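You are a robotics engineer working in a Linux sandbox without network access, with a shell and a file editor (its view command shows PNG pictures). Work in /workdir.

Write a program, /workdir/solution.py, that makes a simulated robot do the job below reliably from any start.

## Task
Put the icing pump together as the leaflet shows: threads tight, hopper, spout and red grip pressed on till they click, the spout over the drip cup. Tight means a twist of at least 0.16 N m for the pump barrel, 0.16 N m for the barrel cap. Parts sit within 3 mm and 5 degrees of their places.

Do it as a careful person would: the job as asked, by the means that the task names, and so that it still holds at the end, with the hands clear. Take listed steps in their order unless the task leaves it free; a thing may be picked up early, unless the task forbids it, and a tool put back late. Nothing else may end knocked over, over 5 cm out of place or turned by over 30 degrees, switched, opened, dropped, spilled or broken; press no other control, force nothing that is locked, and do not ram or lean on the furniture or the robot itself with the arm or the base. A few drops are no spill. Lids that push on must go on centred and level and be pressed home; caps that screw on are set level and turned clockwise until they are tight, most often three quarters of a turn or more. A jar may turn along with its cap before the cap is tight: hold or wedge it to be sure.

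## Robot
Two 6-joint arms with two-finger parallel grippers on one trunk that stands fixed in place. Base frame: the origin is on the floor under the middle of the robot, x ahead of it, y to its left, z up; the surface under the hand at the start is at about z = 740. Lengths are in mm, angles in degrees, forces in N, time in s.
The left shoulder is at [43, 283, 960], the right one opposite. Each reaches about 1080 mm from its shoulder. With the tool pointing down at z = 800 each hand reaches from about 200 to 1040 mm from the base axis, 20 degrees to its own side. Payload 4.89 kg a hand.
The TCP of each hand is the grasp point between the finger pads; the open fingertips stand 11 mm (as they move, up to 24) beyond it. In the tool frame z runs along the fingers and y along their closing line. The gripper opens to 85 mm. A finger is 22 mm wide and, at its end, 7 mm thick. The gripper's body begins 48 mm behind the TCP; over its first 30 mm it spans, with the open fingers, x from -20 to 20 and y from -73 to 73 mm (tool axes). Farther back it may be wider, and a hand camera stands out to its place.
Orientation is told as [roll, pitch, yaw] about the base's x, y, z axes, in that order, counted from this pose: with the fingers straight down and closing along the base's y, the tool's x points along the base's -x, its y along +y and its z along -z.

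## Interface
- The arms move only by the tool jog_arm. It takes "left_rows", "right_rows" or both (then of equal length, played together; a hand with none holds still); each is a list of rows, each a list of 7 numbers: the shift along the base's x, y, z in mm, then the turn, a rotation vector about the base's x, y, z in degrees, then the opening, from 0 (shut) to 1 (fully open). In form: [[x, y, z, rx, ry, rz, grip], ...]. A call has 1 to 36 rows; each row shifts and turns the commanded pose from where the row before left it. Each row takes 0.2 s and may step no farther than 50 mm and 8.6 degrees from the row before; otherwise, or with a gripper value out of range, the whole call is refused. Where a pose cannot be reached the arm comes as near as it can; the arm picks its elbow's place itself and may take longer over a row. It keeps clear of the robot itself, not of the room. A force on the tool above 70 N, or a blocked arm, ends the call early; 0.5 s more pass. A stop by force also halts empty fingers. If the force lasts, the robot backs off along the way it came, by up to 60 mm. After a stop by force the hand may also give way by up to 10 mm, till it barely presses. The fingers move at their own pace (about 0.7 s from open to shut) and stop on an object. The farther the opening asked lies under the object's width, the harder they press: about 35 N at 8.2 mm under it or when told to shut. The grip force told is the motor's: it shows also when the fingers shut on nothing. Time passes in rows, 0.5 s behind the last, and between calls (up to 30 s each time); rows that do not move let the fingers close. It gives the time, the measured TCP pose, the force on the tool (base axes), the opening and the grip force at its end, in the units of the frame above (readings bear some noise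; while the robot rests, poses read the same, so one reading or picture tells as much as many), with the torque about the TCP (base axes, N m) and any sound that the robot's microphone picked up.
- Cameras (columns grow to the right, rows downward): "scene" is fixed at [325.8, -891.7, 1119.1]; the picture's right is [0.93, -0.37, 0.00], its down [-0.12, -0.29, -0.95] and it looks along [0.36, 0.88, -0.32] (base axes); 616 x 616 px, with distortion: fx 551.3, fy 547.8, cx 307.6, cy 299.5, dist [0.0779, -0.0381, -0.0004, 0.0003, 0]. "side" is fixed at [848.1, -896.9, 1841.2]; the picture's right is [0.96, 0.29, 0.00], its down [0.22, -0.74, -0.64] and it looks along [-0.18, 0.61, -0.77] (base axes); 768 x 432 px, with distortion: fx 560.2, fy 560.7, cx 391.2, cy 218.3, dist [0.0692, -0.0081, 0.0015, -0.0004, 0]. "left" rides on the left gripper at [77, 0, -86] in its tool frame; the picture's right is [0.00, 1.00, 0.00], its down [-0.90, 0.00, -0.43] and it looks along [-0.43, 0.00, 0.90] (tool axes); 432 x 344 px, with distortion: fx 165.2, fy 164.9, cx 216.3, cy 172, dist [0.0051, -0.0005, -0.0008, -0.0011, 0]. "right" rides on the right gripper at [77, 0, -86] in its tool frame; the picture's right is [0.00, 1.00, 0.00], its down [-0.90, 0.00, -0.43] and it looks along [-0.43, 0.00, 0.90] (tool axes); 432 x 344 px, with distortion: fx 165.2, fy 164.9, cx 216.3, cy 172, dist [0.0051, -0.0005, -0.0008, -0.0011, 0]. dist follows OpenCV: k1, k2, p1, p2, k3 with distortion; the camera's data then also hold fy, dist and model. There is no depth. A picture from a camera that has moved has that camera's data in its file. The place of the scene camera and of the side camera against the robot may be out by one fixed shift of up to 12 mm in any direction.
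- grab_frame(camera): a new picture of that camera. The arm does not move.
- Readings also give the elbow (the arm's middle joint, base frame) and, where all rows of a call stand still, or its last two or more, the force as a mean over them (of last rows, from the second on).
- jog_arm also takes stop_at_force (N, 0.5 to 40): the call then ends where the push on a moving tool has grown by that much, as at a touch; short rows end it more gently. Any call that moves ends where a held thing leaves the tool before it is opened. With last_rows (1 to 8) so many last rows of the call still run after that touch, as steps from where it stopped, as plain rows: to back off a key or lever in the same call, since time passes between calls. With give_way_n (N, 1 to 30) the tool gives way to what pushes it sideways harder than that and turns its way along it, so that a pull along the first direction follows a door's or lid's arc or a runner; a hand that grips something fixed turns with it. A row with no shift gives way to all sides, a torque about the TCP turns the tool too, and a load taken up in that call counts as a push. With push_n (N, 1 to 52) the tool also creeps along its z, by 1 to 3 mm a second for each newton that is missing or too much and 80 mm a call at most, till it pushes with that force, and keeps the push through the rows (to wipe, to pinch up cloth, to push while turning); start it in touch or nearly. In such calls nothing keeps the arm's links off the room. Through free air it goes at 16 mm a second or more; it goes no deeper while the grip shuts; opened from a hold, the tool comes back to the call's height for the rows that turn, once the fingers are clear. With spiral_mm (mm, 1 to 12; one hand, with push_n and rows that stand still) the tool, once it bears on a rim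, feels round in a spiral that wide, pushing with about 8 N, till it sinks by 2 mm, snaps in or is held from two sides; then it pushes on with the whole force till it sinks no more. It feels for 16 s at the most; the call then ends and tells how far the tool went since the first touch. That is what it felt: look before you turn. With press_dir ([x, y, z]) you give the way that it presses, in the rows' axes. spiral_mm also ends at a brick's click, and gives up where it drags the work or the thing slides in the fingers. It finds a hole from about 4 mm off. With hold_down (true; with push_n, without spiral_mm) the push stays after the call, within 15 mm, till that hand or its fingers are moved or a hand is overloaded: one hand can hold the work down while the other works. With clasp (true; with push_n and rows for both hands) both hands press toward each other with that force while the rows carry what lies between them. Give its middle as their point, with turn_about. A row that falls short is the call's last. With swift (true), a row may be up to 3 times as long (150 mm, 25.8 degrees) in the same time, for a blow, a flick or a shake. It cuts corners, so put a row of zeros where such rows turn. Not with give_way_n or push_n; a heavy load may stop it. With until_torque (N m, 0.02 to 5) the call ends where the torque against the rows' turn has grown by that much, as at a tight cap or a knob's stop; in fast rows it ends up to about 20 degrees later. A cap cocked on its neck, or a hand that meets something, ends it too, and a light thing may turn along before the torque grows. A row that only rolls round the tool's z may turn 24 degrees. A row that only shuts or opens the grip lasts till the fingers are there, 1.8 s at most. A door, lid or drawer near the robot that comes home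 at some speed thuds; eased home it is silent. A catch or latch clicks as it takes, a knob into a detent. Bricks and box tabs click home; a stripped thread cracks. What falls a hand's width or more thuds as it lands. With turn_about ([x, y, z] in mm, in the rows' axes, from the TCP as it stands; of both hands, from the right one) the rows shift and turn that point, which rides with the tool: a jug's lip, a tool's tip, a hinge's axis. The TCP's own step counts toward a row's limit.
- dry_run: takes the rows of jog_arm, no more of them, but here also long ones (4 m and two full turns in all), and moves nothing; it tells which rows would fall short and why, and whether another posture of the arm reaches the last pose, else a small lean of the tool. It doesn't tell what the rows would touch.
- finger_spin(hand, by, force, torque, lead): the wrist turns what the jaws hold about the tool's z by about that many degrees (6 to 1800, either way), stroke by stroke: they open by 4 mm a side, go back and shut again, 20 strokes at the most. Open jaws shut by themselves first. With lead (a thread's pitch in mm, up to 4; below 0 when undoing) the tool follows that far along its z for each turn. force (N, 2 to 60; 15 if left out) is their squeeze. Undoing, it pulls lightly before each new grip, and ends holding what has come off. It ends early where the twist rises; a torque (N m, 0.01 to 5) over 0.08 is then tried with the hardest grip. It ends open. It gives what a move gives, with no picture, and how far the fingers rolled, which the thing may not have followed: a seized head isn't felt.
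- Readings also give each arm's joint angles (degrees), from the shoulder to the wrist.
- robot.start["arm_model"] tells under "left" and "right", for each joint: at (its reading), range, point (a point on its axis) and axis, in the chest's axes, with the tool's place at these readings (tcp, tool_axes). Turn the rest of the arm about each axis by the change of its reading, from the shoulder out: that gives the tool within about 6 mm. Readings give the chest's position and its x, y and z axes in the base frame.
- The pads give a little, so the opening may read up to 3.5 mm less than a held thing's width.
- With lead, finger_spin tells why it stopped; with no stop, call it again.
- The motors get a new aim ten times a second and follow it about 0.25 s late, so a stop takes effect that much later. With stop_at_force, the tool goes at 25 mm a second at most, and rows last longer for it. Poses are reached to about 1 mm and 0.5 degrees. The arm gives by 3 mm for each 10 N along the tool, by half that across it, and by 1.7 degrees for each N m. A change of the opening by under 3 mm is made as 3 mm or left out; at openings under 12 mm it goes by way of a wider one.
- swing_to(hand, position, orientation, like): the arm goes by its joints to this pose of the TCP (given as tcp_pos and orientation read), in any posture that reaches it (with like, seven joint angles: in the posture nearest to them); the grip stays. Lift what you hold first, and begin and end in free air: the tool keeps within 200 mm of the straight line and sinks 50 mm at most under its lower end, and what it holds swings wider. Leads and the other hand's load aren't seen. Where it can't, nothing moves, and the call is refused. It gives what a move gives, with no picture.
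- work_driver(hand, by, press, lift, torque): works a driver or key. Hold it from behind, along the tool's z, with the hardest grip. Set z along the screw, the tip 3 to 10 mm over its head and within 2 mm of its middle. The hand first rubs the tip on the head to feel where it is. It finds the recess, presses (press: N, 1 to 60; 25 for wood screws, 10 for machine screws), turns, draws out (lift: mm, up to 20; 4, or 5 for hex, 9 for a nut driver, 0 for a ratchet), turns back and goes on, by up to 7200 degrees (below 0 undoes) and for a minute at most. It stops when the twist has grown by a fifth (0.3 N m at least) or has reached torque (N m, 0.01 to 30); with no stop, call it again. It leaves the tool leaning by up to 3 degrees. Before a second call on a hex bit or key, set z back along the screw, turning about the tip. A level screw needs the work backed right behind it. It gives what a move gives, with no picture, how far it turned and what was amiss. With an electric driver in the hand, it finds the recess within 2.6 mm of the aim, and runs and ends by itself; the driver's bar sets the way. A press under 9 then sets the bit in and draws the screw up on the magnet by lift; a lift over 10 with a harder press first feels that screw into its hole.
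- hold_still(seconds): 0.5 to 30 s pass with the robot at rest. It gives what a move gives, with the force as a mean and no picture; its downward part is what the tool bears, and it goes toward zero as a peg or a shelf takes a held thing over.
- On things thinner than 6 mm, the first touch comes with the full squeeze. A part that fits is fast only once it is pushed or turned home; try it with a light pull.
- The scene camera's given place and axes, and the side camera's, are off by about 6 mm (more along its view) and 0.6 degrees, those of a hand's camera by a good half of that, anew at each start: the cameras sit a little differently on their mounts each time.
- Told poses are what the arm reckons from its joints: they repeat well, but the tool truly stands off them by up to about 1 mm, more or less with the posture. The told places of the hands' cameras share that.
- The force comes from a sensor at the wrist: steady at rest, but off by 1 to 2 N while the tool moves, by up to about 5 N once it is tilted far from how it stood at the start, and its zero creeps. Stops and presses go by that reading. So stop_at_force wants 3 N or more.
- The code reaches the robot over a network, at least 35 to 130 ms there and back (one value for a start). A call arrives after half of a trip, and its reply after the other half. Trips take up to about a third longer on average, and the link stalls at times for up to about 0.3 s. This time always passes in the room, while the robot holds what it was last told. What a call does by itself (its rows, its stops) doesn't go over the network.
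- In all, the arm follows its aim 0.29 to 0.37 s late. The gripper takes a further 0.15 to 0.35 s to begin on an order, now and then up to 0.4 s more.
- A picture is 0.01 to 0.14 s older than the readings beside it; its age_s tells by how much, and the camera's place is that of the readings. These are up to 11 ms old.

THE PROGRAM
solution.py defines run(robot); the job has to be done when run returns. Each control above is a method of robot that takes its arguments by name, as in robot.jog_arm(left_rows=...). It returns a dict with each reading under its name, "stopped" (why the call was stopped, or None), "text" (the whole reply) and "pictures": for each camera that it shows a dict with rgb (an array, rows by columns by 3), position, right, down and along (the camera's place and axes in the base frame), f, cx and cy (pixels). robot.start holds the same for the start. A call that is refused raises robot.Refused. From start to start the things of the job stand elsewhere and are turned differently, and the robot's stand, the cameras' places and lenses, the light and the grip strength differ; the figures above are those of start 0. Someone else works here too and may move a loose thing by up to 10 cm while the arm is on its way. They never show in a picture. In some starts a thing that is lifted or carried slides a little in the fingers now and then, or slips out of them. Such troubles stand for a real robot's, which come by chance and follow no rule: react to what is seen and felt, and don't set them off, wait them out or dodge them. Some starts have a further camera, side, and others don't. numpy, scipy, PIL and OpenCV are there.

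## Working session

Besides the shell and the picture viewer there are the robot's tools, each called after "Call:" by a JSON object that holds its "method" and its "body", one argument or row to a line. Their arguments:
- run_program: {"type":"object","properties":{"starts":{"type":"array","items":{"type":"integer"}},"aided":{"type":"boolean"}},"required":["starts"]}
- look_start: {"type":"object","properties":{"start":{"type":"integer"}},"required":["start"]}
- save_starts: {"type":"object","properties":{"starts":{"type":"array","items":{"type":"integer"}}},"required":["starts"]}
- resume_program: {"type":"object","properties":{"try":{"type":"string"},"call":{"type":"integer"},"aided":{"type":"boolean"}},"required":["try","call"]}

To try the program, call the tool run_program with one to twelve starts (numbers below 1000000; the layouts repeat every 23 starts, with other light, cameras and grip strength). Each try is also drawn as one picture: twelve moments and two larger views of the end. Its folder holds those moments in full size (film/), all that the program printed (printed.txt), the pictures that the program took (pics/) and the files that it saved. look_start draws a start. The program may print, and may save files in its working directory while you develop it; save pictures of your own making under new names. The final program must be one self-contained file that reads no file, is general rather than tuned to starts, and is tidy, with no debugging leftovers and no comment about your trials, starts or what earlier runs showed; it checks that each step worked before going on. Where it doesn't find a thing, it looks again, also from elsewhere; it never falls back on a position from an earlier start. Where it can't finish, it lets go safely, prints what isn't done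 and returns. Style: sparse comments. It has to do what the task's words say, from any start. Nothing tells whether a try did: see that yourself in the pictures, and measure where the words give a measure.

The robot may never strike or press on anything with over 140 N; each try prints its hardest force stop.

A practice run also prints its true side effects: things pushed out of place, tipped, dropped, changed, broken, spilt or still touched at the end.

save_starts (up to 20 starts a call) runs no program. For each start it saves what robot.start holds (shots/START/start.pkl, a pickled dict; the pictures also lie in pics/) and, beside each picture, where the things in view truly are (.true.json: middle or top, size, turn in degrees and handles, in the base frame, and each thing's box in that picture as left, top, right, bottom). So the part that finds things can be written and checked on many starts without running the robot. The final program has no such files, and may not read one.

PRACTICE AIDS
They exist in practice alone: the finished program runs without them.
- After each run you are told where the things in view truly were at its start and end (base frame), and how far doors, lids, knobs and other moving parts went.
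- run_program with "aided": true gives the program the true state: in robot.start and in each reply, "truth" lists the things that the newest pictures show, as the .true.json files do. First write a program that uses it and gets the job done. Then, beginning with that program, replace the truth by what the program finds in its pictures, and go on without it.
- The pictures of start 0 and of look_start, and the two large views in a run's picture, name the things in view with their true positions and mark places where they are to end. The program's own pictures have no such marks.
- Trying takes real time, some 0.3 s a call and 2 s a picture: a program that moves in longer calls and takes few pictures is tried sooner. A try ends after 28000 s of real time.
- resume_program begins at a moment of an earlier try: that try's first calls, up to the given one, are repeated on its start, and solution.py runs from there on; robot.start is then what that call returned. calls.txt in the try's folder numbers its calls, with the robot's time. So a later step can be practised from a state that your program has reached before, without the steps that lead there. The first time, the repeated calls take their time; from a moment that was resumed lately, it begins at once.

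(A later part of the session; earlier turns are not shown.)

```bash
cd /workdir && sed -n 590,1090p solution.py
```

```text
# ---------------------------------------------------------------- the things of the job

TABLE = 740.0


class Thing:
    """A thing to be found. ups: the directions in it that can point up at rest; core: points inside it of its colour."""

    def __init__(self, name, shape, colour, core, ups=((0, 0, 1),), yaws=None, tries=60000, sure=0.35, reversible=False):
        self.name, self.shape, self.colour, self.tries, self.sure, self.reversible = name, shape, colour, tries, sure, reversible
        self.pose, self.support, self.flat = None, 1.0, False
        self.core = np.vstack([circle(r, z, 99) for r, z in core]) if len(core[0]) == 2 else np.array(core, float)
        self.round = yaws is None
        self.telling = 2 if self.round else 1
        self.rests = []
        for up in unit(ups):
            turns = [0] if self.round and abs(up[2]) > 0.99 else range(0, 360, 15) if self.round else yaws
            self.rests.append(turn(np.outer(turns, Z)) @ swing(up, Z))

    @cached_property
    def lying(self):
        """Its poses on its side, on a floor at height 0."""
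        rots = [rots[0] @ turn(Z * a) for rots in self.rests if abs(rots[0][2, 2]) < 0.7 for a in (0, 180)[:1 + self.round]]
        return [self.grounded(rot) for rot in rots]

    @cached_property
    def standing(self):
        """Its upright pose, and those that lean so little that it rights itself when it is let go."""
        skin = self.shape.skin
        weight = skin.mean(0)
        tipping = np.degrees(np.arctan2(norm(skin[skin[:, 2] < 0.5, :2]).max() - norm(weight[:2]), weight[2]))
        return [self.grounded(turn(Y * lean)) for lean in (0, 10, -10, 20, -20, 30, -30) if abs(lean) < 0.6 * tipping]

    def grounded(self, rot):
        return pose(-Z * (self.shape.hull @ rot[2]).min(), rot)

    def moved(self, A, B):
        """The farthest that any of its points goes from the one pose to the other."""
        return norm(apply(B, self.shape.hull) - apply(A, self.shape.hull)).max()

    @property
    def middle(self):
        return apply(self.pose, self.shape.centre)


def turned(name, shape, colour, core, tilts, **more):
    return Thing(name, shape, colour, core, [turn(Y * t) @ Z for t in tilts], **more)


class Floor:
    """The height of what things can rest on: the table, and the flat tops of the things on it."""

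    def __init__(self, things):
        self.things = things

    def __call__(self, pts, margin=1.0):
        z = np.full(pts.shape[:-1], TABLE)
        for thing in self.things:
            if thing.pose is not None:
                xy = apply(inverse(thing.pose), pts)[..., :2]
                for low, high in thing.shape.boxes:
                    over = ((xy > low[:2] - margin) & (xy < high[:2] + margin)).all(-1)
                    z[over] = np.maximum(z[over], TABLE + high[2] + 0.3)
        return z

    def gap(self, pts, margin=0.0):
        return (pts[..., 2] - self(pts, margin)).min(-1)


class NoFloor:
    """For a thing that may be perched on anything."""

    def gap(self, pts):
        return np.zeros(pts.shape[:-2])


def make_base():
    shape = Shape().box([-128.9, -79, 7], [128.9, 79, 15.4], trim=8).box([-110.4, 0, 18.5], [110.4, 60, 48.9])
    shape.lathe([(18, 49.8), (18.1, 73.9), (13.7, 73.9), (13.7, 49.8)], pose([-78, 30, 0]), soft=(3,))
    shape.lathe([(0, 49.9), (15.6, 49.9), (15.7, 59), (0, 59)], pose([10, 30, 0]))
    shape.lathe([(13.1, 49.8), (13.2, 73.1), (8.6, 73.1), (8.6, 49.8)], pose([85, 30, 0]), soft=(3,))
    shape.lathe([(30.3, 18), (30, 23.2), (24.7, 23.2), (24.7, 18)], pose([85, -46, 0]))
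    return Thing("base", shape, "maroon", grid(np.linspace(-115, 40, 8), [-65, -40], [15]), yaws=range(0, 360, 4), tries=90000)


def make_board(name, peg, r, top):
    shape = Shape().box([-129.2, -139.2, 0.5], [129.2, 139.2, 10], trim=4)
    shape.lathe([(0, 10), (r, 10), (r, top), (0, top)], pose([*peg, 0]))
    core = grid([-122, -60, 60, 122], [-132, -60, 60, 132], [10])
    return Thing(name, shape, "slate", core, yaws=range(-134, -44, 4), tries=90000)


def make_leaflet():
    shape, corners = Shape(), [(-210, -96, 0), (210, -96, 0), (210, 92, 263), (-210, 92, 263)]
    shape.lines = list(zip(corners, corners[1:] + corners[:1]))
    sheet = grid(np.linspace(-210, 210, 71), np.linspace(0, 1, 55)) @ [[1, 0, 0], [0, 188, 263]] - [0, 96, 0]
    shape.sheets = [sheet, sheet[::9] * [1, 1, 0]]
    return Thing("leaflet", shape, "white", grid([-204, 204], [0.05, 0.15, 0.25, 0.35]) @ [[1, 0, 0], [0, 188, 263]] - [0, 96, 0],
                 yaws=range(-100, -79, 2), tries=90000)


def make_parts():
    barrel = Shape().lathe([(16.7, 0), (22.4, 0), (22.4, 14.2), (19.9, 14.2), (16.7, 14.2)], soft=(4,))
    barrel.lathe([(19.9, 14), (19.9, 63)], soft=(0, 1), clear=True).lathe([(16.4, 62.7), (19.9, 62.7), (19.9, 75), (16.4, 75)], soft=(0,))
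    piston = Shape().lathe([(0, 0), (13.5, 0), (15.2, 2), (15.2, 14.3), (3.85, 14.3), (3.85, 99.5), (0, 99.5)], soft=(2,))
    cap = Shape().lathe([(4.6, 11.5), (22, 11.5), (22, 0), (24.8, 0), (24.8, 15.9), (4.3, 15.9)])
    collar = Shape().lathe([(4.2, 0), (11.8, 0), (11.8, 13.9), (4.2, 13.9)])
    grip = Shape().lathe([(0, 12), (4.3, 12), (4.3, 0), (11, 0), (11, 11.8), (16.5, 14), (17.8, 16.5), (17.9, 23.3), (16.8, 25.5),
                          (12.2, 29), (0, 30)], soft=(1, 5, 6, 7, 8, 9))
    inlet = Shape().lathe([(0, 0), (10, 0), (11.9, 2), (11.9, 12), (6.5, 13.4), (6, 37.7), (0, 37.7)], soft=(2,))
    outlet = Shape().lathe([(0, 0), (6, 0), (8, 2), (8, 12), (6.2, 13.4), (5.5, 37.7), (0, 37.7)], soft=(2,))
    ring = Shape().lathe([(18.5, 0), (25.9, 0), (25.9, 8.6), (18.5, 8.2)])
    cup = Shape().lathe([(0, 0), (22.8, 0), (24.4, 1.5), (24.6, 30.1), (20.7, 30.1), (21, 3.5), (0, 3.5)], soft=(2,))
    spout = Shape().lathe([(0, 25), (15, 25), (15, 0), (17.9, 0), (17.9, 44), (16.8, 46.3), (5, 52), (0, 52)], soft=(1, 4, 6))
    bend = [(12 * np.cos(t) - 12, 60 + 12 * np.sin(t)) for t in np.radians([0, 30, 60, 90])]
    tube = [(0, y, z) for y, z in [(0, 52)] + bend + [(-76 - y, z) for y, z in bend[::-1]] + [(-76, 44)]]
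    for a, b in zip(tube, tube[1:]):
        spout.rod(a, b, 4.9)
    hopper = Shape().lathe([(18, 0), (23.4, 0), (23.5, 23.2), (17.9, 23.1)])
    hopper.lathe([(22.3, 23.3), (43.4, 50.4), (43.5, 83.4)], soft=(0, 2), clear=True)
    hopper.lathe([(44.5, 83.4), (44.6, 88.2), (40.2, 88.2), (43.5, 83.4)], soft=(0, 3))
    lid = Shape().lathe([(0, 0), (37.5, 0), (39.6, 2), (39.6, 7), (46, 7), (46.2, 10.2), (9, 10.2), (9.8, 30), (0, 30)], soft=(2, 3))
    parts = [
        turned("barrel", barrel, "grey", [(10, 30), (10, 50)], (0, 92, 180), sure=0.25),
        turned("piston", piston, "white", [(11, 7)], (0, 97)),
        turned("cap", cap, "black", [(12, 14), (20, 14)], (0, 90, 180)),
        turned("collar", collar, "yellow", [(9, 4), (9, 10)], (0, 90), tries=15000, reversible=True),
        turned("grip", grip, "red", [(8, 6), (14, 20)], (0, 66, 90, 180), tries=15000),
        turned("inlet valve", inlet, "red", [(8, 7), (3, 28)], (0, 103, 180), tries=15000),
        turned("outlet valve", outlet, "green", [(5, 7), (3, 28)], (0, 96, 180), tries=15000),
        turned("ring", ring, "blue", [(22, 3), (22, 6)], (0, 90), tries=15000, reversible=True),
        turned("cup", cup, "white", [(22, 25), (12, 2)], (0, 90, 180)),
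        Thing("spout", spout, "grey", [(10, 15), (10, 35)], [(0, 0, 1), (1, 0.17, 0), (-1, 0.17, 0)], range(0, 360, 12), 90000, 0.25),
        turned("hopper", hopper, "grey", [(21, 12)], (0, 68, 180), sure=0.27),
        turned("lid", lid, "white", [(20, 9), (40, 9)], (0, 154), sure=0.25),
    ]
    return {p.name: p for p in parts}


# Where a part is gripped: its width there, from low to high along its axis, how far off the axis, from which sides
# if not from any, and the opening to ask for. The first hold of each part is the one it is fitted with.
Hold = namedtuple("Hold", "width low high offset sides squeeze", defaults=(0, None, 0))
HOLDS = {
    "barrel": [Hold(40, 17, 75)],
    "piston": [Hold(7.8, 17, 99), Hold(30.4, 2, 14)],
    "cap": [Hold(49.6, 0, 16)],
    "collar": [Hold(23.6, 0, 14)],
    "grip": [Hold(35.8, 15, 25), Hold(22, 0, 11)],
    "inlet valve": [Hold(12.7, 15, 38), Hold(23.8, 2, 13)],
    "outlet valve": [Hold(12, 15, 38), Hold(16, 2, 13)],
    "ring": [Hold(51.8, 0, 9, squeeze=47.3)],
    "cup": [Hold(49, 2, 30)],
    "spout": [Hold(10, 55, 75, sides=(90, -90)), Hold(35.8, 0, 44)],
    "hopper": [Hold(4.8, 60, 88, offset=-42), Hold(47, 0, 23)],
    "lid": [Hold(19.6, 13, 30)],
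}


class Seat(namedtuple("Seat", "x y clear rest home tips fixing")):
    """A part's place on the base. Heights of its foot: where it is clear of all below, where it rests loosely and where
    it ends. tips: the height on the part that the fingertips reach down to."""

    @property
    def lift(self):
        return self.clear + 22 - self.rest


SEATS = {  # in the leaflet's order
    "barrel": Seat(10, 30, 60, 56, 50, 50, "screw"),
    "piston": Seat(10, 30, 125, 60, 60, 73, None),
    "cap": Seat(10, 30, 160, 121, 115, 3.5, "screw"),
    "collar": Seat(10, 30, 160, 131, 131, 3, None),
    "grip": Seat(10, 30, 160, 149.3, 148, 10, "press"),
    "inlet valve": Seat(-78, 30, 74, 50, 50, 27, None),
    "outlet valve": Seat(85, 30, 74, 50, 50, 27, None),
    "ring": Seat(-78, 30, 88, 50, 50, 2, None),
    "cup": Seat(85, -46, 24, 18, 18, 14, None),
    "spout": Seat(85, 30, 88, 51.3, 50.3, 54, "press"),
    "hopper": Seat(-78, 30, 88, 60.3, 59, 70, "press"),
    "lid": Seat(-78, 30, 147, 140, 140, 15, None),
}


# ---------------------------------------------------------------- moving

PITCH = 2.0
SKIM = 10  # a load travels this far over what is below it
SAFE = TABLE + 120  # an empty hand travels above all loose parts


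class Trouble(Exception):
    """A step went wrong in a way that another look and another try may put right."""


class Room:
    """What a hand must keep clear of."""

    def __init__(self, things, floor, wall):
        self.floor, self.wall = floor, wall
        self.points = np.vstack([np.zeros((1, 3))] + [apply(t.pose, t.shape.skin) for t in things])
        self.tree = cKDTree(self.points)

    def arm(self, chain, poses, balls=BODY):
        """For a stack of tool poses: joint angles, the room to the arm's limits and the gap round its wrist and these balls."""
        q, slack, wrist = chain.solve(poses)
        centres = np.concatenate([carry(poses, balls[:, :3]), wrist], 1)
        gap = np.minimum(self.tree.query(centres, distance_upper_bound=110)[0], centres[..., 2] - self.floor(centres, 10))
        gap = np.minimum(gap, self.wall - centres[..., 0]) - np.r_[balls[:, 3], [62] * wrist.shape[1]]
        return q, slack, gap.min(1)

    def over(self, chain, poses, balls, need, low):
        """These poses, raised on gentle slopes till the balls pass everything by need; if low, also sunk as far as they can be."""
        lowest = (carry(poses, balls[:, :3])[..., 2] - balls[:, 3]).min(1)
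        lifts = (TABLE + 16 if low else SAFE) - lowest[:, None] + np.arange(0, 260, 5.5)
        tried = np.repeat(poses, lifts.shape[1], 0)
        tried[:, 2, 3] += lifts.ravel()
        blocked = self.arm(chain, tried, balls)[2].reshape(lifts.shape) < need - 0.1
        lifts = np.where(blocked, lifts + 5.5, lifts[:, :1]).max(1) - (need - SKIM) * low
        if low:  # a load that has slid down to the floor must still clear what comes next
            lifts += np.minimum(np.maximum(np.diff(lowest + lifts, prepend=lowest[0]), 0).cumsum(), SKIM)
        kept = [0, -1] if low else slice(None)
        lifts[kept] = np.maximum(lifts[kept], 0)
        steps, poses = np.arange(len(poses)), poses.copy()
        poses[:, 2, 3] = (poses[:, 2, 3] + lifts - 20 * abs(steps - steps[:, None])).max(1)
        return list(poses)

    def strain(self, chain, *stacks):
        """How awkward it is to take up these poses one after the other; infinite where it cannot be done."""
        worst = 0
        for poses in stacks:
            q, slack, gap = self.arm(chain, poses)
            cost = 0.3 * short_of(slack, 25) + 0.5 * short_of(gap, 30)
            worst = np.maximum(worst, np.where((slack > 4) & (gap > 5), cost, np.inf))
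        return worst

    def fingers(self, poses, width):
        """How near the fingers come to anything at any of these poses."""
        near = self.points[self.tree.query_ball_point(poses[0][:3, 3], 160)]
        return min(finger_distance(apply(inverse(T), near), width) for T in poses)


class Rig:
    """The robot, its newest readings and what it has heard."""

    def __init__(self, robot):
        self.robot, self.now, self.snaps = robot, robot.start, 0

    def call(self, control, **args):
        try:
            reply = getattr(self.robot, control)(**args)
        except self.robot.Refused as refusal:
            raise Trouble(f"{control} was refused: {refusal}") from refusal
        self.now = {**self.now, **reply}
        self.snaps += any(word in str(reply.get("heard")) for word in ("snap", "click"))
        return reply


class Hand:
    """One arm with its gripper and camera. held is the thing in it, and hold that thing's pose in the tool's frame."""

    def __init__(self, rig, side):
        self.rig, self.side, self.sign = rig, side, 1 if side == "left" else -1
        self.chain = Chain(rig.now["arm_model"][side], np.array(rig.now["chest position"]))
        self.camera, self.aim, self.opening = Camera(), self.pose, 85.0
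        self.held = self.hold = self.gripped = None

    @property
    def pose(self):
        now = self.rig.now
        return pose(now[f"{self.side}_tcp_pos"], Rotation.from_euler("xyz", now[f"{self.side}_orientation"], degrees=True).as_matrix() @ DOWN)

    @property
    def width(self):
        return self.rig.now[f"{self.side}_width"]

    def distance(self, points):
        return norm((points - self.chain.points[0])[..., :2])

    def view(self):
        picture = self.rig.call("grab_frame", camera=self.side)["pictures"][self.side]
        return View(picture, self.camera, self.width, [apply(self.hold, self.held.shape.hull)] if self.held else [])

    def play(self, path, still=1, **options):
        """Moves through these poses and tells why it stopped early, if it did."""
        rows, stopped = [], None
        for A, B in zip([self.aim] + path, path):
            rows.append([*(B[:3, 3] - A[:3, 3]), *turn_of(B[:3, :3] @ A[:3, :3].T), self.opening / 85])
        rows = np.array(rows + [[0] * 6 + [self.opening / 85]] * still).tolist()
        while rows and not stopped:
            stopped = self.rig.call("jog_arm", **{f"{self.side}_rows": rows[:36]}, **options)["stopped"]
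            rows = rows[36:]
        end = path[-1] if path else self.aim
        astray = stopped or "push_n" in options or norm(self.pose[:3, 3] - end[:3, 3]) > 1.5
        self.aim = self.pose if astray else blend(end, self.pose, 0.4 * bool(path))
        if self.held and ("left the tool" in (stopped or "") or self.width < self.gripped - 2.5):
            self.held.pose, name, self.held = self.pose @ self.hold, self.held.name, None
            raise Trouble(f"the {name} slipped out")
        return stopped

    def line(self, A, B, step):
        """Poses from A to B. Wide turns go by the joints, so that none runs into its limit."""
        qa, qb = self.chain.solve([A, B])[0]
        n = int(np.ceil(max(norm(B[:3, 3] - A[:3, 3]) / step, 1)))
        while True:
            shares = np.arange(1, n + 1) / n
            path = [blend(A, B, share) for share in shares]
            if abs(qb - qa)[3:].max() > 45:
                for T, rot in zip(path[:-1], self.chain.forward(qa + np.outer(shares, qb - qa))):
                    T[:3, :3] = rot
            widest = max(norm(turn_of(b[:3, :3] @ a[:3, :3].T)) for a, b in zip([A] + path, path))
            if widest <= 8:
                return path
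            n = max(n + 1, int(n * widest / 8))

    def go(self, B, step=25, path=None):
        """Goes to B through free air."""
        path = path or self.line(self.aim, B, step)
        for _ in range(3):
            stopped = self.play(path)
            if stopped and "left the tool" not in stopped:
                raise Trouble(f"the {self.side} hand was stopped: {stopped}")
            if not stopped and norm(self.pose[:3, 3] - B[:3, 3]) < 2 and angle(self.pose[:3, 0], B[:3, 0]) < 2:
                return
            nearest = np.argmin([norm(T - self.aim).sum() for T in path])
            path = self.line(self.aim, path[nearest], step) + path[nearest + 1:]
        raise Trouble(f"the {self.side} hand did not get where it was sent")

    def feel(self, B, force=5, step=2):
        """Creeps towards B and tells whether it touched something on the way."""
        stopped = self.play(self.line(self.aim, B, step), stop_at_force=force)
        return self.feel(B, force, step) if "left the tool" in (stopped or "") else bool(stopped)

    def route(self, A, B, room):
        """A path over all that is in the way, if there is one. A load goes slowly and low, where it has not far to fall."""
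        balls = np.vstack([BODY, finger_balls(self.width), finger_balls(self.opening)])
        if self.held:
            skin = self.held.shape.skin
            balls = np.vstack([balls, np.pad(apply(self.hold, skin[::len(skin) // 220 + 1]), ((0, 0), (0, 1)))])
        ends, step = np.array([A, B]), 15 if self.held else 25
        inward = unit((self.chain.points[0] - ends[:, :3, 3]) * [1, 1, 0])
        least = np.minimum(room.arm(self.chain, ends, balls)[2], 8) - 3
        for need, pull in grid([16, 10], [0, 50, 110, 200]):
            a, b = (shifted(T, pull * way) for T, way in zip(ends, inward))
            over = room.over(self.chain, np.array([a] + self.line(a, b, step)), balls, need, low=bool(self.held))
            legs = [self.line(A, over[0], step), over[1:], self.line(over[-1], B, step)]
            q, slack, gap = room.arm(self.chain, np.array(sum(legs, [A])), balls)
            enough = np.repeat([least[0], 6, least[1]], [len(leg) for leg in legs])
            if slack[1:].min() > 0 and (gap[1:] > enough).all() and abs(np.diff(q, axis=0)).max() < 40:
                return sum(legs, [])

    def travel(self, B, room, via=None):
        legs = [None] if via is None else [self.route(self.aim, via, room), self.route(via, B, room)]
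        path = sum(legs, []) if all(legs) else self.route(self.aim, B, room)
        if not path:
            raise Trouble(f"the {self.side} hand has no clear way")
        self.go(B, path=path)

    def open(self, width):
        self.opening = float(np.clip(width, 0, 85))
        self.play([])

    def spin(self, by, torque):
        reply = self.rig.call("finger_spin", hand=self.side, by=by, force=20, torque=torque, lead=PITCH if by > 0 else -PITCH)
        self.aim, self.opening = self.pose, min(self.width, 85.0)
        return reply

    def let_go(self, width):
        """Opens, leaving what it held where it is, and backs away along the fingers."""
        if self.held:
            self.held.pose, self.held = self.pose @ self.hold, None
        self.open(width)
        self.go(backed(self.aim, 50), step=12)


def view_pose(target, yaw, distance, lean):
    """The tool's pose from which its camera shows the target well clear of the fingers."""
    rot = turn(Z * yaw) @ turn(-Y * lean) @ DOWN
    return pose(target - rot @ (np.array([-0.14, 0, 0.99]) * distance + MOUNT[:3, 3]), rot)


def view_poses(hand, room, target, count=3, distance=200):
    """Poses that show the target from sides as far apart as the arm and the room allow."""
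    ways = grid(range(0, 360, 20), distance + np.array([0, 40, 80]), [0, 15, 30])
    poses = np.array([view_pose(target, *way) for way in ways])
    q, slack, gap = room.arm(hand.chain, poses, np.vstack([BODY, finger_balls(85)]))
    sides = unit(carry(poses, MOUNT[None, :3, 3])[:, 0] - target)
    hidden = room.tree.query(target + sides[:, None] * np.arange(60, 200, 12)[:, None])[0].min(1) < 14
    cost = (ways[:, 1] - distance) / 8 + abs(ways[:, 2] - 15) / 4 + 0.3 * short_of(slack, 20) + 25 * hidden
    cost[(slack < 4) | (gap < (75 if hand.held else 30))] = np.inf
    taken = []
    for _ in range(count):
        apart = np.min([angle(sides, sides[i]) for i in taken], 0) if taken else abs(q[:, 5]) / 20
        taken.append(np.argmin(cost - np.minimum(apart, 40)))
    now = hand.chain.solve(hand.aim)[0][0, 5]
    taken = sorted({i for i in taken if np.isfinite(cost[i])}, key=lambda i: q[i, 5] * -np.sign(now))
    return poses[taken]


# ---------------------------------------------------------------- choosing a grasp

# tool: the tool's pose in the part's frame; goal: where the part is to go; seats: whether that is its seat
Grasp = namedtuple("Grasp", "cost tool hold opening goal seats")
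TIP_CORNERS = grid([-11, 11], [-1, 1], [0, -8])


def from_above(hold, tips):
    return pose([0, hold.offset, tips + fingertip(hold.width)], DOWN)


@lru_cache(maxsize=None)
def pad_places(hold, pitch):
    """Tool poses that meet the hold at this pitch to the part's axis, and how much of it each has well within the pads."""
    rot, band = turn(Y * pitch) @ DOWN, np.outer(np.arange(hold.low + 0.5, hold.high), Z) + Y * hold.offset
    step = 1.0 if len(band) < 17 else 2.0
    tips = grid(np.arange(-16, 17, step), [hold.offset], np.arange(hold.low - 12, hold.high + 12, step))
    x, _, z = ((band - tips[:, None]) @ rot).transpose(2, 0, 1)
    weight = np.clip(np.minimum(np.minimum(11 - abs(x), -z), 32 + z) / 6, 0, 1)
    cover = weight.sum(1)
    merit = 3 * np.sqrt(np.minimum(cover, 20)) - (abs(x * weight).sum(1) + abs((z + 11) * weight).sum(1)) / (cover + 0.1) / 4
    poses = np.tile(pose(rot=rot), (len(tips), 1, 1))
    poses[:, :3, 3] = tips - rot[:, 2] * fingertip(hold.width)
    return poses[cover > 2.5], merit[cover > 2.5]


def tip_corners(width, opening):
    return np.vstack([TIP_CORNERS * [1, w / 2 + out, 1] + Z * fingertip(w) for w in (width, opening) for out in (0, 7)])


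def candidates(part, floor, rests):
    """Grasps that keep off the floor, where the part lies and at each rest; without rests, the grasps that fit it."""
    found, up = [], part.pose[2, :3]
    for hold in HOLDS[part.name][:None if rests else 1]:
        corners = tip_corners(hold.width, hold.width + 12)
        for pitch in range(-180, 180, 5) if rests else [0]:
            poses, merits = pad_places(hold, pitch)
            if not rests:
                poses = np.array([from_above(hold, SEATS[part.name].tips + higher) for higher in (0, 1, 2, 3.5)])
                merits = 12 - np.arange(len(poses))
            for side in hold.sides or heading(up) + np.arange(0, 360, 15) if len(poses) else ():
                here = part.pose @ spin(side)
                rot = (here @ poses[0])[:3, :3]
                if rot[2, 2] > -0.48 or abs(rot[2, 1]) > 0.45:
                    continue
                gap = floor.gap(carry(here @ poses, corners), 3)
                cost = (angle(rot[:, 2], -Z) / 25) ** 2 + 40 * rot[2, 1] ** 2 - merits + short_of(gap, 4) * bool(rests)
                for rest in rests or [None]:
                    lower, extra = gap, 0
                    if rests:
                        rest = rest @ spin(-side * part.round)
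                        there = rest @ spin(side) @ poses
                        if there[0, 2, 2] > -0.48 or abs(there[0, 2, 1]) > 0.3:
                            continue
                        lower = np.minimum(gap, carry(there, corners)[..., 2].min(1))
                        extra = (angle(there[0, :3, 2], -Z) / 25) ** 2 + short_of(lower, 4) + min(tilt_of(rest), 40) / 3
                    total = np.where(lower > 1.2, cost + extra, np.inf)
                    order = np.argsort(total)[:np.isfinite(total).sum()]
                    order = order[np.unique(poses[order, 2, 3] // (6 if rests else 0.5), return_index=True)[1]]
                    found += [(total[i], spin(side) @ poses[i], hold, rest) for i in order]
    return found


def best_place(hand, room, goals, tool, width, costs=0, lift=50):
    """Of these poses for a part that is held with this tool pose, the one that is easiest to reach, and its cost."""
    poses = goals @ tool
    strain = costs + room.strain(hand.chain, poses, backed(poses, 50), shifted(poses, Z * lift))
    best = np.inf, None
    for i in np.argsort(strain)[:24]:
        if strain[i] < best[0]:
            gap = room.fingers([poses[i], backed(poses[i], 15), backed(poses[i], 35), shifted(poses[i], Z * 20)], width)
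            cost = strain[i] + short_of(gap, 12)
            if gap > 2 and cost < best[0]:
                best = cost, goals[i]
    return best


def plan_grasp(hand, part, room, rests, places, lift=50):
    """The best way to take the part and put it down again. places(rest) gives poses that it may go to, and their costs."""
    found = candidates(part, room.floor, rests)
    if not found:
        return None
    poses = part.pose @ np.array([f[1] for f in found])
    costs = np.array([f[0] for f in found]) + room.strain(hand.chain, poses, backed(poses, 50), shifted(poses, Z * 45))
    own, best, tried = part.shape.skin, None, 0
    for i in np.argsort(costs):
        if not np.isfinite(costs[i]) or tried > 40 or best and costs[i] >= best.cost:
            break
        _, tool, hold, rest = found[i]
        mine, way_in = apply(inverse(tool), own), [poses[i], backed(poses[i], 15), backed(poses[i], 35)]
        if finger_distance(mine, hold.width + 3) < 0.5:
            continue
        gaps = []
        for opening in (hold.width + 16, hold.width + 9):
            to_own = min(finger_distance(mine + Z * back, opening) for back in (0, 12, 24))
            gaps.append((min(room.fingers(way_in, opening), to_own + 5 if to_own > 1.5 else 0), opening))
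        gap, opening = max(gaps)
        cost = costs[i] + short_of(gap, 12)
        if gap > 2.5 and not (best and cost >= best.cost):
            tried += 1
            goals, extra = places(rest)
```

```bash
cd /workdir && sed -n 1090,1603p solution.py
```

```text
            goals, extra = places(rest)
            more, goal = best_place(hand, room, goals, tool, hold.width + 10, extra, lift)
            if goal is not None and not (best and cost + more >= best.cost):
                best = Grasp(cost + more, tool, hold, opening, goal, not rests)
    return best


# ---------------------------------------------------------------- finding things

FLAT = (9, 9, 0.01, 0.01, 0.01, 5)
SEARCH_ORDER = ("ring", "collar", "outlet valve", "grip", "inlet valve", "cap", "lid", "hopper", "cup", "piston", "barrel", "spout")


class Bench:
    """Both hands, and where the things on the table are."""

    def __init__(self, robot):
        self.rig, self.rng = Rig(robot), np.random.default_rng(0)
        self.hands = [Hand(self.rig, side) for side in ("right", "left")]
        self.base, self.leaflet, self.parts = make_base(), make_leaflet(), make_parts()
        self.boards = [make_board("barrel board", (72, 100), 12.5, 32), make_board("hopper board", (-58, 75), 16.5, 22)]
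        self.floor = Floor([self.base, *self.boards])
        self.fitted, self.base_seen_by = {}, None

    def things(self, *but):
        but += tuple(hand.held for hand in self.hands)
        return [t for t in (self.base, self.leaflet, *self.boards, *self.parts.values()) if t.pose is not None and t not in but]

    def room(self, *but):
        return Room(self.things(*but), self.floor, np.inf if self.leaflet.pose is None else self.leaflet.pose[0, 3] + 100)

    def park(self, hand):
        T = pose([450, hand.sign * 550, 1050], DOWN)
        if norm(hand.aim[:3, 3] - T[:3, 3]) > 20:
            hand.travel(T, self.room())

    def other(self, hand):
        return self.hands[hand is self.hands[0]]

    def look_from(self, hand, poses):
        """A view from each of these poses, or from above it where something is in the way."""
        self.park(self.other(hand))
        room, views = self.room(), []
        if not hand.held and hand.opening < 85:
            hand.open(85)
        for T in poses:
            higher = np.array([shifted(T, Z * rise) for rise in range(0, 120, 20)])
            _, slack, gap = room.arm(hand.chain, higher, np.vstack([BODY, finger_balls(85)]))
            for T in higher[(slack > 2) & (gap > 25)][:1]:
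                hand.travel(T, room)
                views.append(hand.view())
        return views

    def sweep(self, hand, shift=(0, 0)):
        """Views of this hand's half of the table."""
        stops = [(590, y, -90) for y in (40, 200, 360, 520)] + [(810, y, 90) for y in (550, 390, 230, 70)]
        return self.look_from(hand, [pose([x + shift[0], hand.sign * (y + shift[1]), 925], turn(Z * hand.sign * yaw) @ DOWN) for x, y, yaw in stops])

    def sweep_far(self, hand):
        x = min(self.leaflet.pose[0, 3] - 80, 890)
        return self.look_from(hand, [pose([x, hand.sign * y, 915], DOWN) for y in (130, 310, 490)])

    def inspect(self, hand, point, *but):
        self.park(self.other(hand))
        return self.look_from(hand, view_poses(hand, self.room(*but), point))

    def spots(self, low, high, step=4, off=()):
        """Places on the floor, other than those that the things in off stand on."""
        spots = grid(np.arange(low[0], high[0], step), np.arange(low[1], high[1], step), [TABLE])
        for thing in off:
            sides = ConvexHull(apply(thing.pose, thing.shape.hull)[:, :2]).equations
            spots = spots[(spots[:, :2] @ sides[:, :2].T + sides[:, 2]).max(1) > 0]
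        spots[:, 2] = self.floor(spots)
        return spots

    def find_flat(self, thing, sight, low, high):
        """Finds the base, a board or the leaflet, which all stand level on the table."""
        spots = grid(np.arange(low[0], high[0], 6), np.arange(low[1], high[1], 6), [TABLE])
        support, T, _ = sight.search(thing, spots, Floor([]), self.rng, keep=3)[0]
        if support < 0.2:
            raise Trouble(f"the {thing.name} is not to be seen")
        return sight.fit(thing, pose([*T[:2, 3], TABLE], turn(Z * heading(T[:3, 0]))), FLAT)

    def place_leaflet(self, sight):
        """Tries the leaflet all along its foot, since the lines printed on it look like its ends."""
        T = sight.fit(self.leaflet, self.leaflet.pose, FLAT, slide=6)
        T = max((T @ pose(X * by) for by in range(-360, 361, 3)), key=lambda T: sight.support(self.leaflet, T))
        self.leaflet.pose = sight.fit(self.leaflet, T, FLAT)

    def place_boards(self, views):
        sight = Sight(views, [self.base])
        for board, (low, high) in zip(self.boards, ((-580, 30), (70, 620))):
            board.pose = self.find_flat(board, sight, (500, low), (920, high))

    def survey(self, shift):
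        """Finds everything, and sets each camera right against the base."""
        views = {hand: self.sweep(hand, shift) for hand in self.hands}
        for hand in self.hands:
            hand.camera.balance(views[hand])
        everywhere = Sight(sum(views.values(), []))
        self.base.pose = self.find_flat(self.base, everywhere, (420, -300), (880, 350))
        self.leaflet.pose = self.find_flat(self.leaflet, everywhere, (860, -250), (1130, 280))
        for hand in self.hands[::-1]:
            ahead, middle = heading(self.base.middle - hand.chain.points[0]), self.base.middle
            ways = ((150, 0), (75, 20), (0, 0), (-75, 20), (-150, 10))
            views[hand] += self.sweep_far(hand)
            views[hand] += self.look_from(hand, [view_pose(middle, ahead + hand.sign * yaw, 200, lean) for yaw, lean in ways])
            sight = Sight([v for v in views[hand] if norm(v.eye - self.base.pose[:3, 3]) < 380])
            T = sight.fit(self.base, self.base.pose, FLAT, (3, 3), slide=12, camera=hand.camera)
            self.base.pose = sight.fit(self.base, T, FLAT, (3, 3, 2, 2, 1.5, 1.5, 1.5), slide=4, camera=hand.camera)
            self.base_seen_by = hand
        views = sum(views.values(), [])
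        self.place_leaflet(Sight([v for v in views if v.eye[0] > 700], [self.base]))
        self.place_boards(views)
        for part in map(self.parts.get, SEARCH_ORDER):
            part.support, part.pose = self.guesses(part, views)[0]

    def guesses(self, part, views, on_base=False):
        """Where the part may be on the whole table, or else on the base: supports and poses, the best first."""
        if on_base:
            sight, spots = self.sight(views, self.base), self.spots(self.base.middle - 150, self.base.middle + 150, off=self.fitted)
        else:
            sight = Sight(views, [t for t in self.things(part, self.leaflet, *self.boards) if t.support > 0.35])
            spots = self.spots((self.leaflet.middle[0] - 650, -700), (1060, 700), off=[self.leaflet, self.base])
        fits = sight.search(part, spots, self.floor, self.rng)
        places = np.array([apply(T, part.shape.centre) for _, T, _ in fits])
        return [fit[:2] for i, fit in enumerate(fits) if (norm(places[:i] - places[i]) > 40).all()]

    def sight(self, views, thing):
        near = [t for t in self.things(thing, self.leaflet, *self.boards) if norm(t.middle - thing.middle) < 110 + t.shape.radius]
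        return Sight(views, covers=near)

    def track(self, part, views, thorough=True, doubt=1.0):
        """Updates the part's pose from close views, if it is found within a hand's breadth of where it was."""
        sight, middle = self.sight(views, part), part.middle
        fits = [sight.settle(part, part.pose, self.floor, slide=3)]
        if thorough or fits[0][0] < part.sure:
            if self.floor(middle[None])[0] > TABLE + 12:
                perches = middle + grid(*[np.arange(-24, 25, 4)] * 2, np.arange(-24, 49, 4))
                fits += [(0.8 * support, T, False) for support, T, _ in sight.search(part, perches, NoFloor(), self.rng, keep=3)]
            spots = self.spots(middle - 130, middle + 130, off=self.things(part, self.base, *self.boards))
            fits += sight.search(part, spots, self.floor, self.rng, keep=4)
            best = sight.best(part, fits)[1]
            fits.append(sight.settle(part, best @ pose(part.shape.centre, DOWN) @ pose(-part.shape.centre), self.floor))
        support, T, flat = sight.best(part, fits)
        if support < part.sure * doubt:
            return False
        part.pose = T @ pose(2 * part.shape.centre, DOWN) if part.reversible and T[2, 2] < 0 else T
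        part.support, part.flat = support, flat
        return True

    def locate(self, hand, part, doubt=1.0):
        """Measures the part from close by, and checks on its neighbours. Gives the views, or None if it is gone."""
        for _ in range(3):
            middle = part.middle
            views = self.inspect(hand, middle, part)
            if not views or not self.track(part, views, doubt=doubt):
                return None
            if norm(part.middle - middle) < 30:
                for other in self.parts.values():
                    seen = sum(v.at(v.free(), v.project(other.middle)) for v in views)
                    if other is not part and other not in self.fitted and norm(other.middle - middle) < 170 and seen > 1:
                        self.track(other, views, thorough=False)
                return views

    def hunt(self, part, doubt):
        """Looks over the whole table for a part that is not where it was."""
        last, views = part.pose, []
        for hand in self.hands:
            views += self.sweep(hand, self.rng.uniform((-70, -30), (0, 30))) + self.sweep_far(hand)
        self.place_boards(views)
        for _, T in self.guesses(part, views)[:3] + self.guesses(part, views, on_base=True)[:1]:
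            part.pose = T
            if self.locate(self.nearest(part), part, doubt):
                return
        part.pose = last
        raise Trouble(f"the {part.name} is not to be seen")

    def nearest(self, part):
        return min(self.hands, key=lambda hand: hand.distance(part.middle))

    def put_base(self, T):
        self.base.pose = T
        for part, on_base in self.fitted.items():
            part.pose = T @ on_base

    def locate_base(self, hand):
        """Measures the base with this hand's own camera, since the two arms differ a little."""
        for _ in range(3):
            middle = self.base.middle
            sight = self.sight(self.inspect(hand, middle + Z * 10, self.base), self.base)
            T = sight.fit(self.base, self.base.pose, FLAT, (3, 2, 1.5, 1.5), slide=3)
            if sight.support(self.base, T) < 0.35:
                T = self.find_flat(self.base, sight, middle - 140, middle + 140)
            self.put_base(T)
            self.base_seen_by = hand
            if norm(self.base.middle - middle) < 10:
                return

    def base_is_steady(self, view):
        sight = self.sight([view], self.base)
        T = sight.fit(self.base, self.base.pose, FLAT, (3, 2, 1.5, 1.5), slide=3)
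        return self.base.moved(self.base.pose, T) < 2.5 and sight.support(self.base, T) > 0.2

    def check_hold(self, hand, view):
        """Sees whether the held part has slid down or swung round between the fingers, and allows for it."""
        view.held = []
        part, sight, tool, T = hand.held, Sight([view]), hand.pose, hand.pose @ hand.hold
        down, pads = unit(-tool[2, :3] * [1, 0, 1]), tool @ pose(Z * (fingertip(hand.width) - 10))
        moves = grid(np.arange(-60, 61, 5), np.arange(-4, 28, 1.5))
        poses = pads @ np.array([pose(rot=turn(Y * swung)) @ pose(down * slid) for swung, slid in moves]) @ inverse(pads) @ T
        rot, middle = poses[:, :3, :3], carry(poses, part.shape.centre[None])[:, 0]
        order = np.argsort(-sight.rate(part, rot, middle) / (1 + (moves[:, 0] / 100) ** 2))
        fits = [sight.fit(part, U, (1, 0.05, 6, 0.05, 2, 0.05), (3, 2, 1.5, 1.5), axes=tool[:3, :3] @ swing(Z, down))
                for U in [T, *poses[order[distinct(rot[order], middle[order], part, 4, 4)]]]]
        merit, U = max(((sight.support(part, U) / (1 + min(part.moved(T, U) / 25, 1)), U) for U in fits), key=lambda f: f[0])
        if part.moved(T, U) > 1.5 and merit > max(0.1, 1.25 * sight.support(part, T)):
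            hand.hold = inverse(tool) @ U


# ---------------------------------------------------------------- the job

TWIST = 0.3
PRESSES = {"grip": (30, 0), "hopper": (88, 75)}  # the height of the face to press on, and the fingers' opening


class Job(Bench):
    def on_seat(self, part, height):
        seat = SEATS[part.name]
        return self.base.pose @ pose([seat.x, seat.y, height])

    def seat_poses(self, part, height):
        return np.array([self.on_seat(part, height) @ spin(yaw) for yaw in (range(0, 360, 15) if part.round else [0])])

    def fitter(self, part):
        """Of the hands that can reach the part's seat, the one that suits best."""
        seat, hold, room = SEATS[part.name], HOLDS[part.name][0], self.room(part)
        seats, tools = self.seat_poses(part, seat.rest), [spin(side) @ from_above(hold, seat.tips + 2) for side in hold.sides or [0]]

        def cost(hand):
            strain = min(best_place(hand, room, seats, tool, hold.width + 10, lift=seat.lift)[0] for tool in tools)
            return min(strain, 100) * 15 + hand.distance(part.middle) - 100 * (hand is self.base_seen_by)
        return min(self.hands, key=cost)

    def work_spots(self, hands, part):
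        """Level places well inside the table's edges, in easy reach and with room for the part, and what speaks against each."""
        reach = part.shape.radius + 12
        (x, right), (_, left) = (board.middle[:2] for board in self.boards)
        spots = self.spots((max(440, x - 280), right - 70), (821, left + 70), 20)
        spots = spots[(np.max([hand.distance(spots) for hand in hands], 0) < 760) & (spots[:, 2] < TABLE + 12)]
        spots = spots[(self.floor(spots[:, None] + circle(reach, 0, 8)) == spots[:, 2:]).all(1)]
        points = self.room(part).points
        free = cKDTree(points[points[:, 2] > TABLE + 12, :2]).query(spots[:, :2])[0] - reach
        costs = short_of(free, 90) / 8 + norm(spots - part.middle) / 120 + short_of(spots[:, 0], 480) / 30
        taken = []
        for i in np.argsort(costs):
            if free[i] > 15 and len(taken) < 10 and (norm(spots[taken] - spots[i]) > 55).all():
                taken.append(i)
        return spots[taken], costs[taken]

    def resting_places(self, hand, fitter, part, room, lying=False):
        """A function that gives the poses in which the part can be put down in a given rest, and their costs."""
        spots, costs = self.work_spots((hand, fitter), part)
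        stands = np.array([pose(spot) @ spin(yaw) for spot in spots for yaw in range(0, 360, 30)]).reshape(-1, 4, 4)
        costs = np.repeat(costs, 12)

        def places(rest):
            goals = stands @ pose(-apply(rest, part.shape.centre) * [1, 1, 0]) @ rest
            if not lying:
                return goals, costs
            top_end = pose(part.shape.centre + Z * 20, turn(np.cross(Z, rest[2, :3]) * 45) @ DOWN)
            return goals, costs + np.minimum(30, np.min([room.strain(hand.chain, goals @ top_end @ spin(a)) for a in range(0, 360, 45)], 0))
        return places

    def plan(self, hand, fitter, part):
        """A grasp that takes the part to its seat; else one that stands it up; else one that lays it down more handily."""
        seat, room = SEATS[part.name], self.room(part)
        seats = self.seat_poses(part, seat.rest)
        return (hand is fitter and plan_grasp(hand, part, room, None, lambda _: (seats, 0), seat.lift)
                or plan_grasp(hand, part, room, part.standing, self.resting_places(hand, fitter, part, room))
                or plan_grasp(hand, part, room, part.lying, self.resting_places(hand, fitter, part, room, lying=True)))

    def pick(self, hand, part, grasp, views, trusting):
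        hand.open(grasp.opening)
        hand.travel(backed(part.pose @ grasp.tool, 50), self.room())
        view = hand.view()
        sight = self.sight([view], part)
        T = sight.fit(part, part.pose, FLAT if part.flat else (3, 3, 0.5, 1, 1, 2), (3, 2, 1.5, 1.5), slide=2)
        moved = norm(apply(T, part.shape.centre) - part.middle)
        if moved < 3 and sight.support(part, T) > 0.12:
            part.pose = blend(part.pose, T, 0.5) if part.flat else self.sight(views + [view], part).fit(part, part.pose, reaches=(1.5, 1.5))
        elif not trusting:
            raise Trouble("it has moved")
        T = part.pose @ grasp.tool
        if hand.feel(backed(T, 12), 6, step=5) or hand.feel(T, 6):
            if norm(hand.pose[:3, 3] - T[:3, 3]) > 2.5:
                raise Trouble("the fingers met something")
            hand.go(backed(hand.aim, 1.5))
        hand.open(grasp.hold.squeeze)
        if not max(grasp.hold.width - 3.5, grasp.hold.squeeze + 1.5, 2) < hand.width < grasp.hold.width + 4.5:
            hand.open(max(grasp.opening, hand.width + 8))
            raise Trouble("the grip missed")
        off = inverse(hand.pose) @ T
        hand.held, hand.gripped = part, hand.width
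        hand.hold = pose(off[:3, 3] * [1, 0, 1], turn(turn_of(off[:3, :3]) * Y)) @ inverse(grasp.tool)
        if hand.feel(shifted(hand.aim, Z * 10), 14, step=4):
            hand.let_go(grasp.opening)
            raise Trouble("it is stuck")

    def set_down(self, hand, goal):
        """Carries the held part over its goal, turns it up only there, and puts it down."""
        shape, room = hand.held.shape, self.room()
        via = goal @ pose(shape.centre, swing((hand.pose @ hand.hold)[2, :3], goal[2, :3])) @ pose(-shape.centre)
        via = shifted(via, Z * (SKIM - self.floor.gap(apply(via, shape.hull)))) @ inverse(hand.hold)
        hand.travel(shifted(goal @ inverse(hand.hold), Z * 12), room, via)
        self.check_hold(hand, hand.view())
        T = goal @ inverse(hand.hold)
        if angle(T[:3, 2], hand.aim[:3, 2]) > 8:
            hand.travel(shifted(T, Z * 12), room)
        hand.feel(shifted(T, -Z * 5), step=1.5)
        hand.let_go(hand.gripped + 11)

    def fetch(self, fitter, part, attempt):
        """Takes the part so that it can be fitted, putting it down and taking it anew if need be. Gives its turn on the seat."""
        doubt, unable = max(0.7, 0.85 ** (attempt // 2)), None
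        for _ in range(6):
            handy = fitter.distance(part.middle) < (800 if tilt_of(part.pose) < 30 else 700)
            hand = self.other(unable) if unable else fitter if handy else self.nearest(part)
            if hand is fitter and self.base_seen_by is not hand:
                self.locate_base(hand)
            middle, views = part.middle, self.locate(hand, part, doubt)
            if not views:
                self.hunt(part, doubt)
                continue
            grasp = self.plan(hand, fitter, part)
            if unable and not grasp:
                self.hunt(part, doubt)
            unable = not (grasp or unable) and hand
            if not grasp:
                continue
            self.pick(hand, part, grasp, views, trusting=attempt > 1 and norm(part.middle - middle) < 1.5)
            if grasp.seats:
                return heading((inverse(self.base.pose) @ grasp.goal)[:3, 0])
            self.set_down(hand, grasp.goal)
        raise Trouble("there is no way to take it")

    def insert(self, hand, part, yaw):
        """Lowers the held part on to its seat, feeling round for it if it does not go in."""
        seat = SEATS[part.name]

        def tool(height):
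            return self.on_seat(part, height) @ spin(yaw) @ inverse(hand.hold)

        def left():
            return (hand.pose @ hand.hold)[2, 3] - TABLE - seat.rest

        for attempt in range(3):
            hand.travel(tool(seat.rest + seat.lift), self.room())
            view = hand.view()
            if not self.base_is_steady(view):
                self.locate_base(hand)
                hand.travel(tool(seat.rest + seat.lift), self.room())
                view = hand.view()
            self.check_hold(hand, view)
            if angle(hand.hold[:3, 2], -Z) > 8:
                raise Trouble("it has swung round in the fingers")
            hand.go(tool(seat.clear + 7), step=6)
            hand.feel(tool(seat.rest - 4))
            if left() > 2.2:
                hand.play([], 3, push_n=8, spiral_mm=4, press_dir=[0, 0, -1])
                hand.play([shifted(hand.aim, Z * 3)])
                hand.feel(shifted(hand.aim, -Z * (left() + 4)))
            if left() < (3 if attempt else 2.2):
                return
            hand.go(shifted(hand.aim, Z * (seat.lift - left())), step=6)
        raise Trouble("it does not go on")

    def come_over(self, hand, part, tool, opening):
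        """Brings the empty hand just over a tool pose on the seated part's axis, and gives that pose."""
        part.pose = self.on_seat(part, SEATS[part.name].rest)
        seats = self.seat_poses(part, SEATS[part.name].rest)
        goal = best_place(hand, self.room(part), seats, tool, opening, angle((seats @ tool)[:, :3, 0], hand.aim[:3, 0]) / 60)[1]
        if goal is None:
            raise Trouble("there is no room for the hand")
        hand.travel(backed(goal @ tool, 45), self.room())
        hand.open(opening)
        return goal @ tool

    def twist(self, hand, part, by, torque):
        """Turns the part from a fresh grip on its axis. Gives how far, and whether the twist stopped it."""
        hold = HOLDS[part.name][0]
        T = self.come_over(hand, part, from_above(hold, SEATS[part.name].tips), hold.width + 12)
        if hand.feel(T, 6, step=5):
            raise Trouble("the fingers met something")
        rolled, tight = 0, False
        for _ in range(3 if by > 0 else 1):
            if not tight:
                reply = hand.spin(by, torque)
                rolled, tight = rolled + abs(reply["fingers rolled"]), "twist" in (reply["stopped"] or "")
        hand.let_go(hold.width + 12)
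        return rolled, tight

    def screw(self, hand, part):
        """Screws the part down until it is tight. If it gets tight without being home, it is undone again."""
        seat = SEATS[part.name]
        rolled, tight = self.twist(hand, part, 1500, TWIST)
        if not tight:
            raise Trouble("the thread did not take")
        if abs(rolled / 360 * PITCH - (seat.rest - seat.home)) > 1.2 and not self.sits(hand, part):
            self.twist(hand, part, -min(rolled + 200, 1500), 2 * TWIST)
            raise Trouble("it is cocked on its thread")

    def push(self, hand, snaps):
        for force in (24, 32, 40):
            if self.rig.snaps == snaps:
                hand.play([], 7, push_n=force, press_dir=[0, 0, -1])
        if self.rig.snaps == snaps:
            raise Trouble("it did not click")

    def press(self, hand, part, snaps):
        """Presses the part home with the fingertips, straight along its axis."""
        height, opening = PRESSES[part.name]
        T = self.come_over(hand, part, pose(Z * (height + fingertip(opening)), DOWN), opening)
        hand.feel(backed(T, 6), step=5) or hand.feel(backed(T, -4))
        if abs(hand.pose[2, 3] - T[2, 3]) > 3.5:
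            raise Trouble("it is not where it should be pressed")
        self.push(hand, snaps)
        hand.go(backed(hand.aim, 40), step=12)

    def sits(self, hand, part, loosely=False):
        """Whether the part is seen in its place: from where the hand is, or else from all round."""
        seat = SEATS[part.name]
        play = (seat.rest - seat.home) / 2 * loosely
        home = part.pose = self.on_seat(part, seat.home + play)
        for again in (False, True)[loosely:]:
            sight = self.sight(self.inspect(hand, part.middle, part) if again else [hand.view()], part)
            T = sight.fit(part, home, (3, 3, 3, 4, 4, 5) if again else (0.5, 0.5, 3, 1, 1, 5), (3, 2, 1.5, 1.5), slide=3)
            off = norm(np.maximum(abs(apply(T, part.shape.centre) - part.middle) - Z * play, 0))
            lean = max(tilt_of(T), angle(T[:3, 0], home[:3, 0]) * (not part.round))
            if sight.support(part, T) > (0.8 if loosely else 0.5) * part.sure and off < 2.5 and lean < 4.5:
                return True
        return False

    def stayed_on(self, hand, part):
        """After trouble: whether the part is on its seat. If it is not, it will be looked for below where it was."""
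        if norm((part.pose - self.on_seat(part, 0))[:2, 3]) < 12:
            return self.sits(hand, part, loosely=True)
        part.pose = shifted(part.pose, -Z * max(0, self.floor.gap(apply(part.pose, part.shape.hull))))
        return False

    def fit(self, part, attempt, snaps):
        seat, hand = SEATS[part.name], self.fitter(part)
        pushed_in_hand = seat.fixing == "press" and part.name not in PRESSES
        if not (attempt and self.stayed_on(hand, part)) or pushed_in_hand and self.rig.snaps == snaps:
            self.insert(hand, part, self.fetch(hand, part, attempt))
            if pushed_in_hand:
                self.push(hand, snaps)
                hand.feel(shifted(hand.aim, Z * 6), 8)
            hand.let_go(hand.gripped + 11)
            if not seat.fixing and not self.sits(hand, part):
                raise Trouble("it is not in its place")
        if seat.fixing == "screw":
            self.screw(hand, part)
        elif part.name in PRESSES and self.rig.snaps == snaps:
            self.press(hand, part, snaps)
        part.pose = self.on_seat(part, seat.home)
        self.fitted[part] = inverse(self.base.pose) @ part.pose

    def free_hands(self):
        """After trouble: backs off, and stands down whatever is still held."""
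        for hand in self.hands:
            with suppress(Trouble):
                if hand.held:
                    hand.go(shifted(hand.aim, Z * 30), step=8)
                    room, part = self.room(), hand.held
                    rest = min([np.eye(4)] + part.lying, key=lambda r: angle(r[2, :3], (hand.pose @ hand.hold)[2, :3]))
                    goals, costs = self.resting_places(hand, hand, part, room)(rest)
                    goal = best_place(hand, room, goals, inverse(hand.hold), hand.gripped + 10, costs)[1]
                    if goal is not None:
                        self.set_down(hand, goal)
            with suppress(Trouble):
                if hand.held:
                    hand.feel(shifted(hand.aim, Z * (TABLE - hand.aim[2, 3])), step=5)
                    hand.let_go(hand.gripped + 11)
                elif hand.pose[2, 3] < SAFE + 80:
                    hand.go(backed(hand.aim, 40), step=10)

    def persist(self, what, step, attempts):
        for attempt in range(attempts):
            try:
                step(attempt)
                return True
            except Trouble as trouble:
                print(f"{what}: {trouble}")
                self.free_hands()
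        return False

    def assemble(self):
        """Fits the parts in order, and gives the names of those that are not done."""
        todo = list(SEATS)
        if self.persist("looking round", lambda attempt: self.survey((-30 * attempt, 25 * attempt)), 3):
            while todo:
                part, snaps = self.parts[todo[0]], self.rig.snaps
                if not self.persist(part.name, lambda attempt: self.fit(part, attempt, snaps), 8):
                    break
                todo.pop(0)
        for hand in self.hands:
            self.persist("clearing the hands", lambda _: self.park(hand), 2)
        return todo


def run(robot):
    todo = Job(robot).assemble()
    print("Not done: " + ", ".join(todo) if todo else "The pump is assembled.")
```

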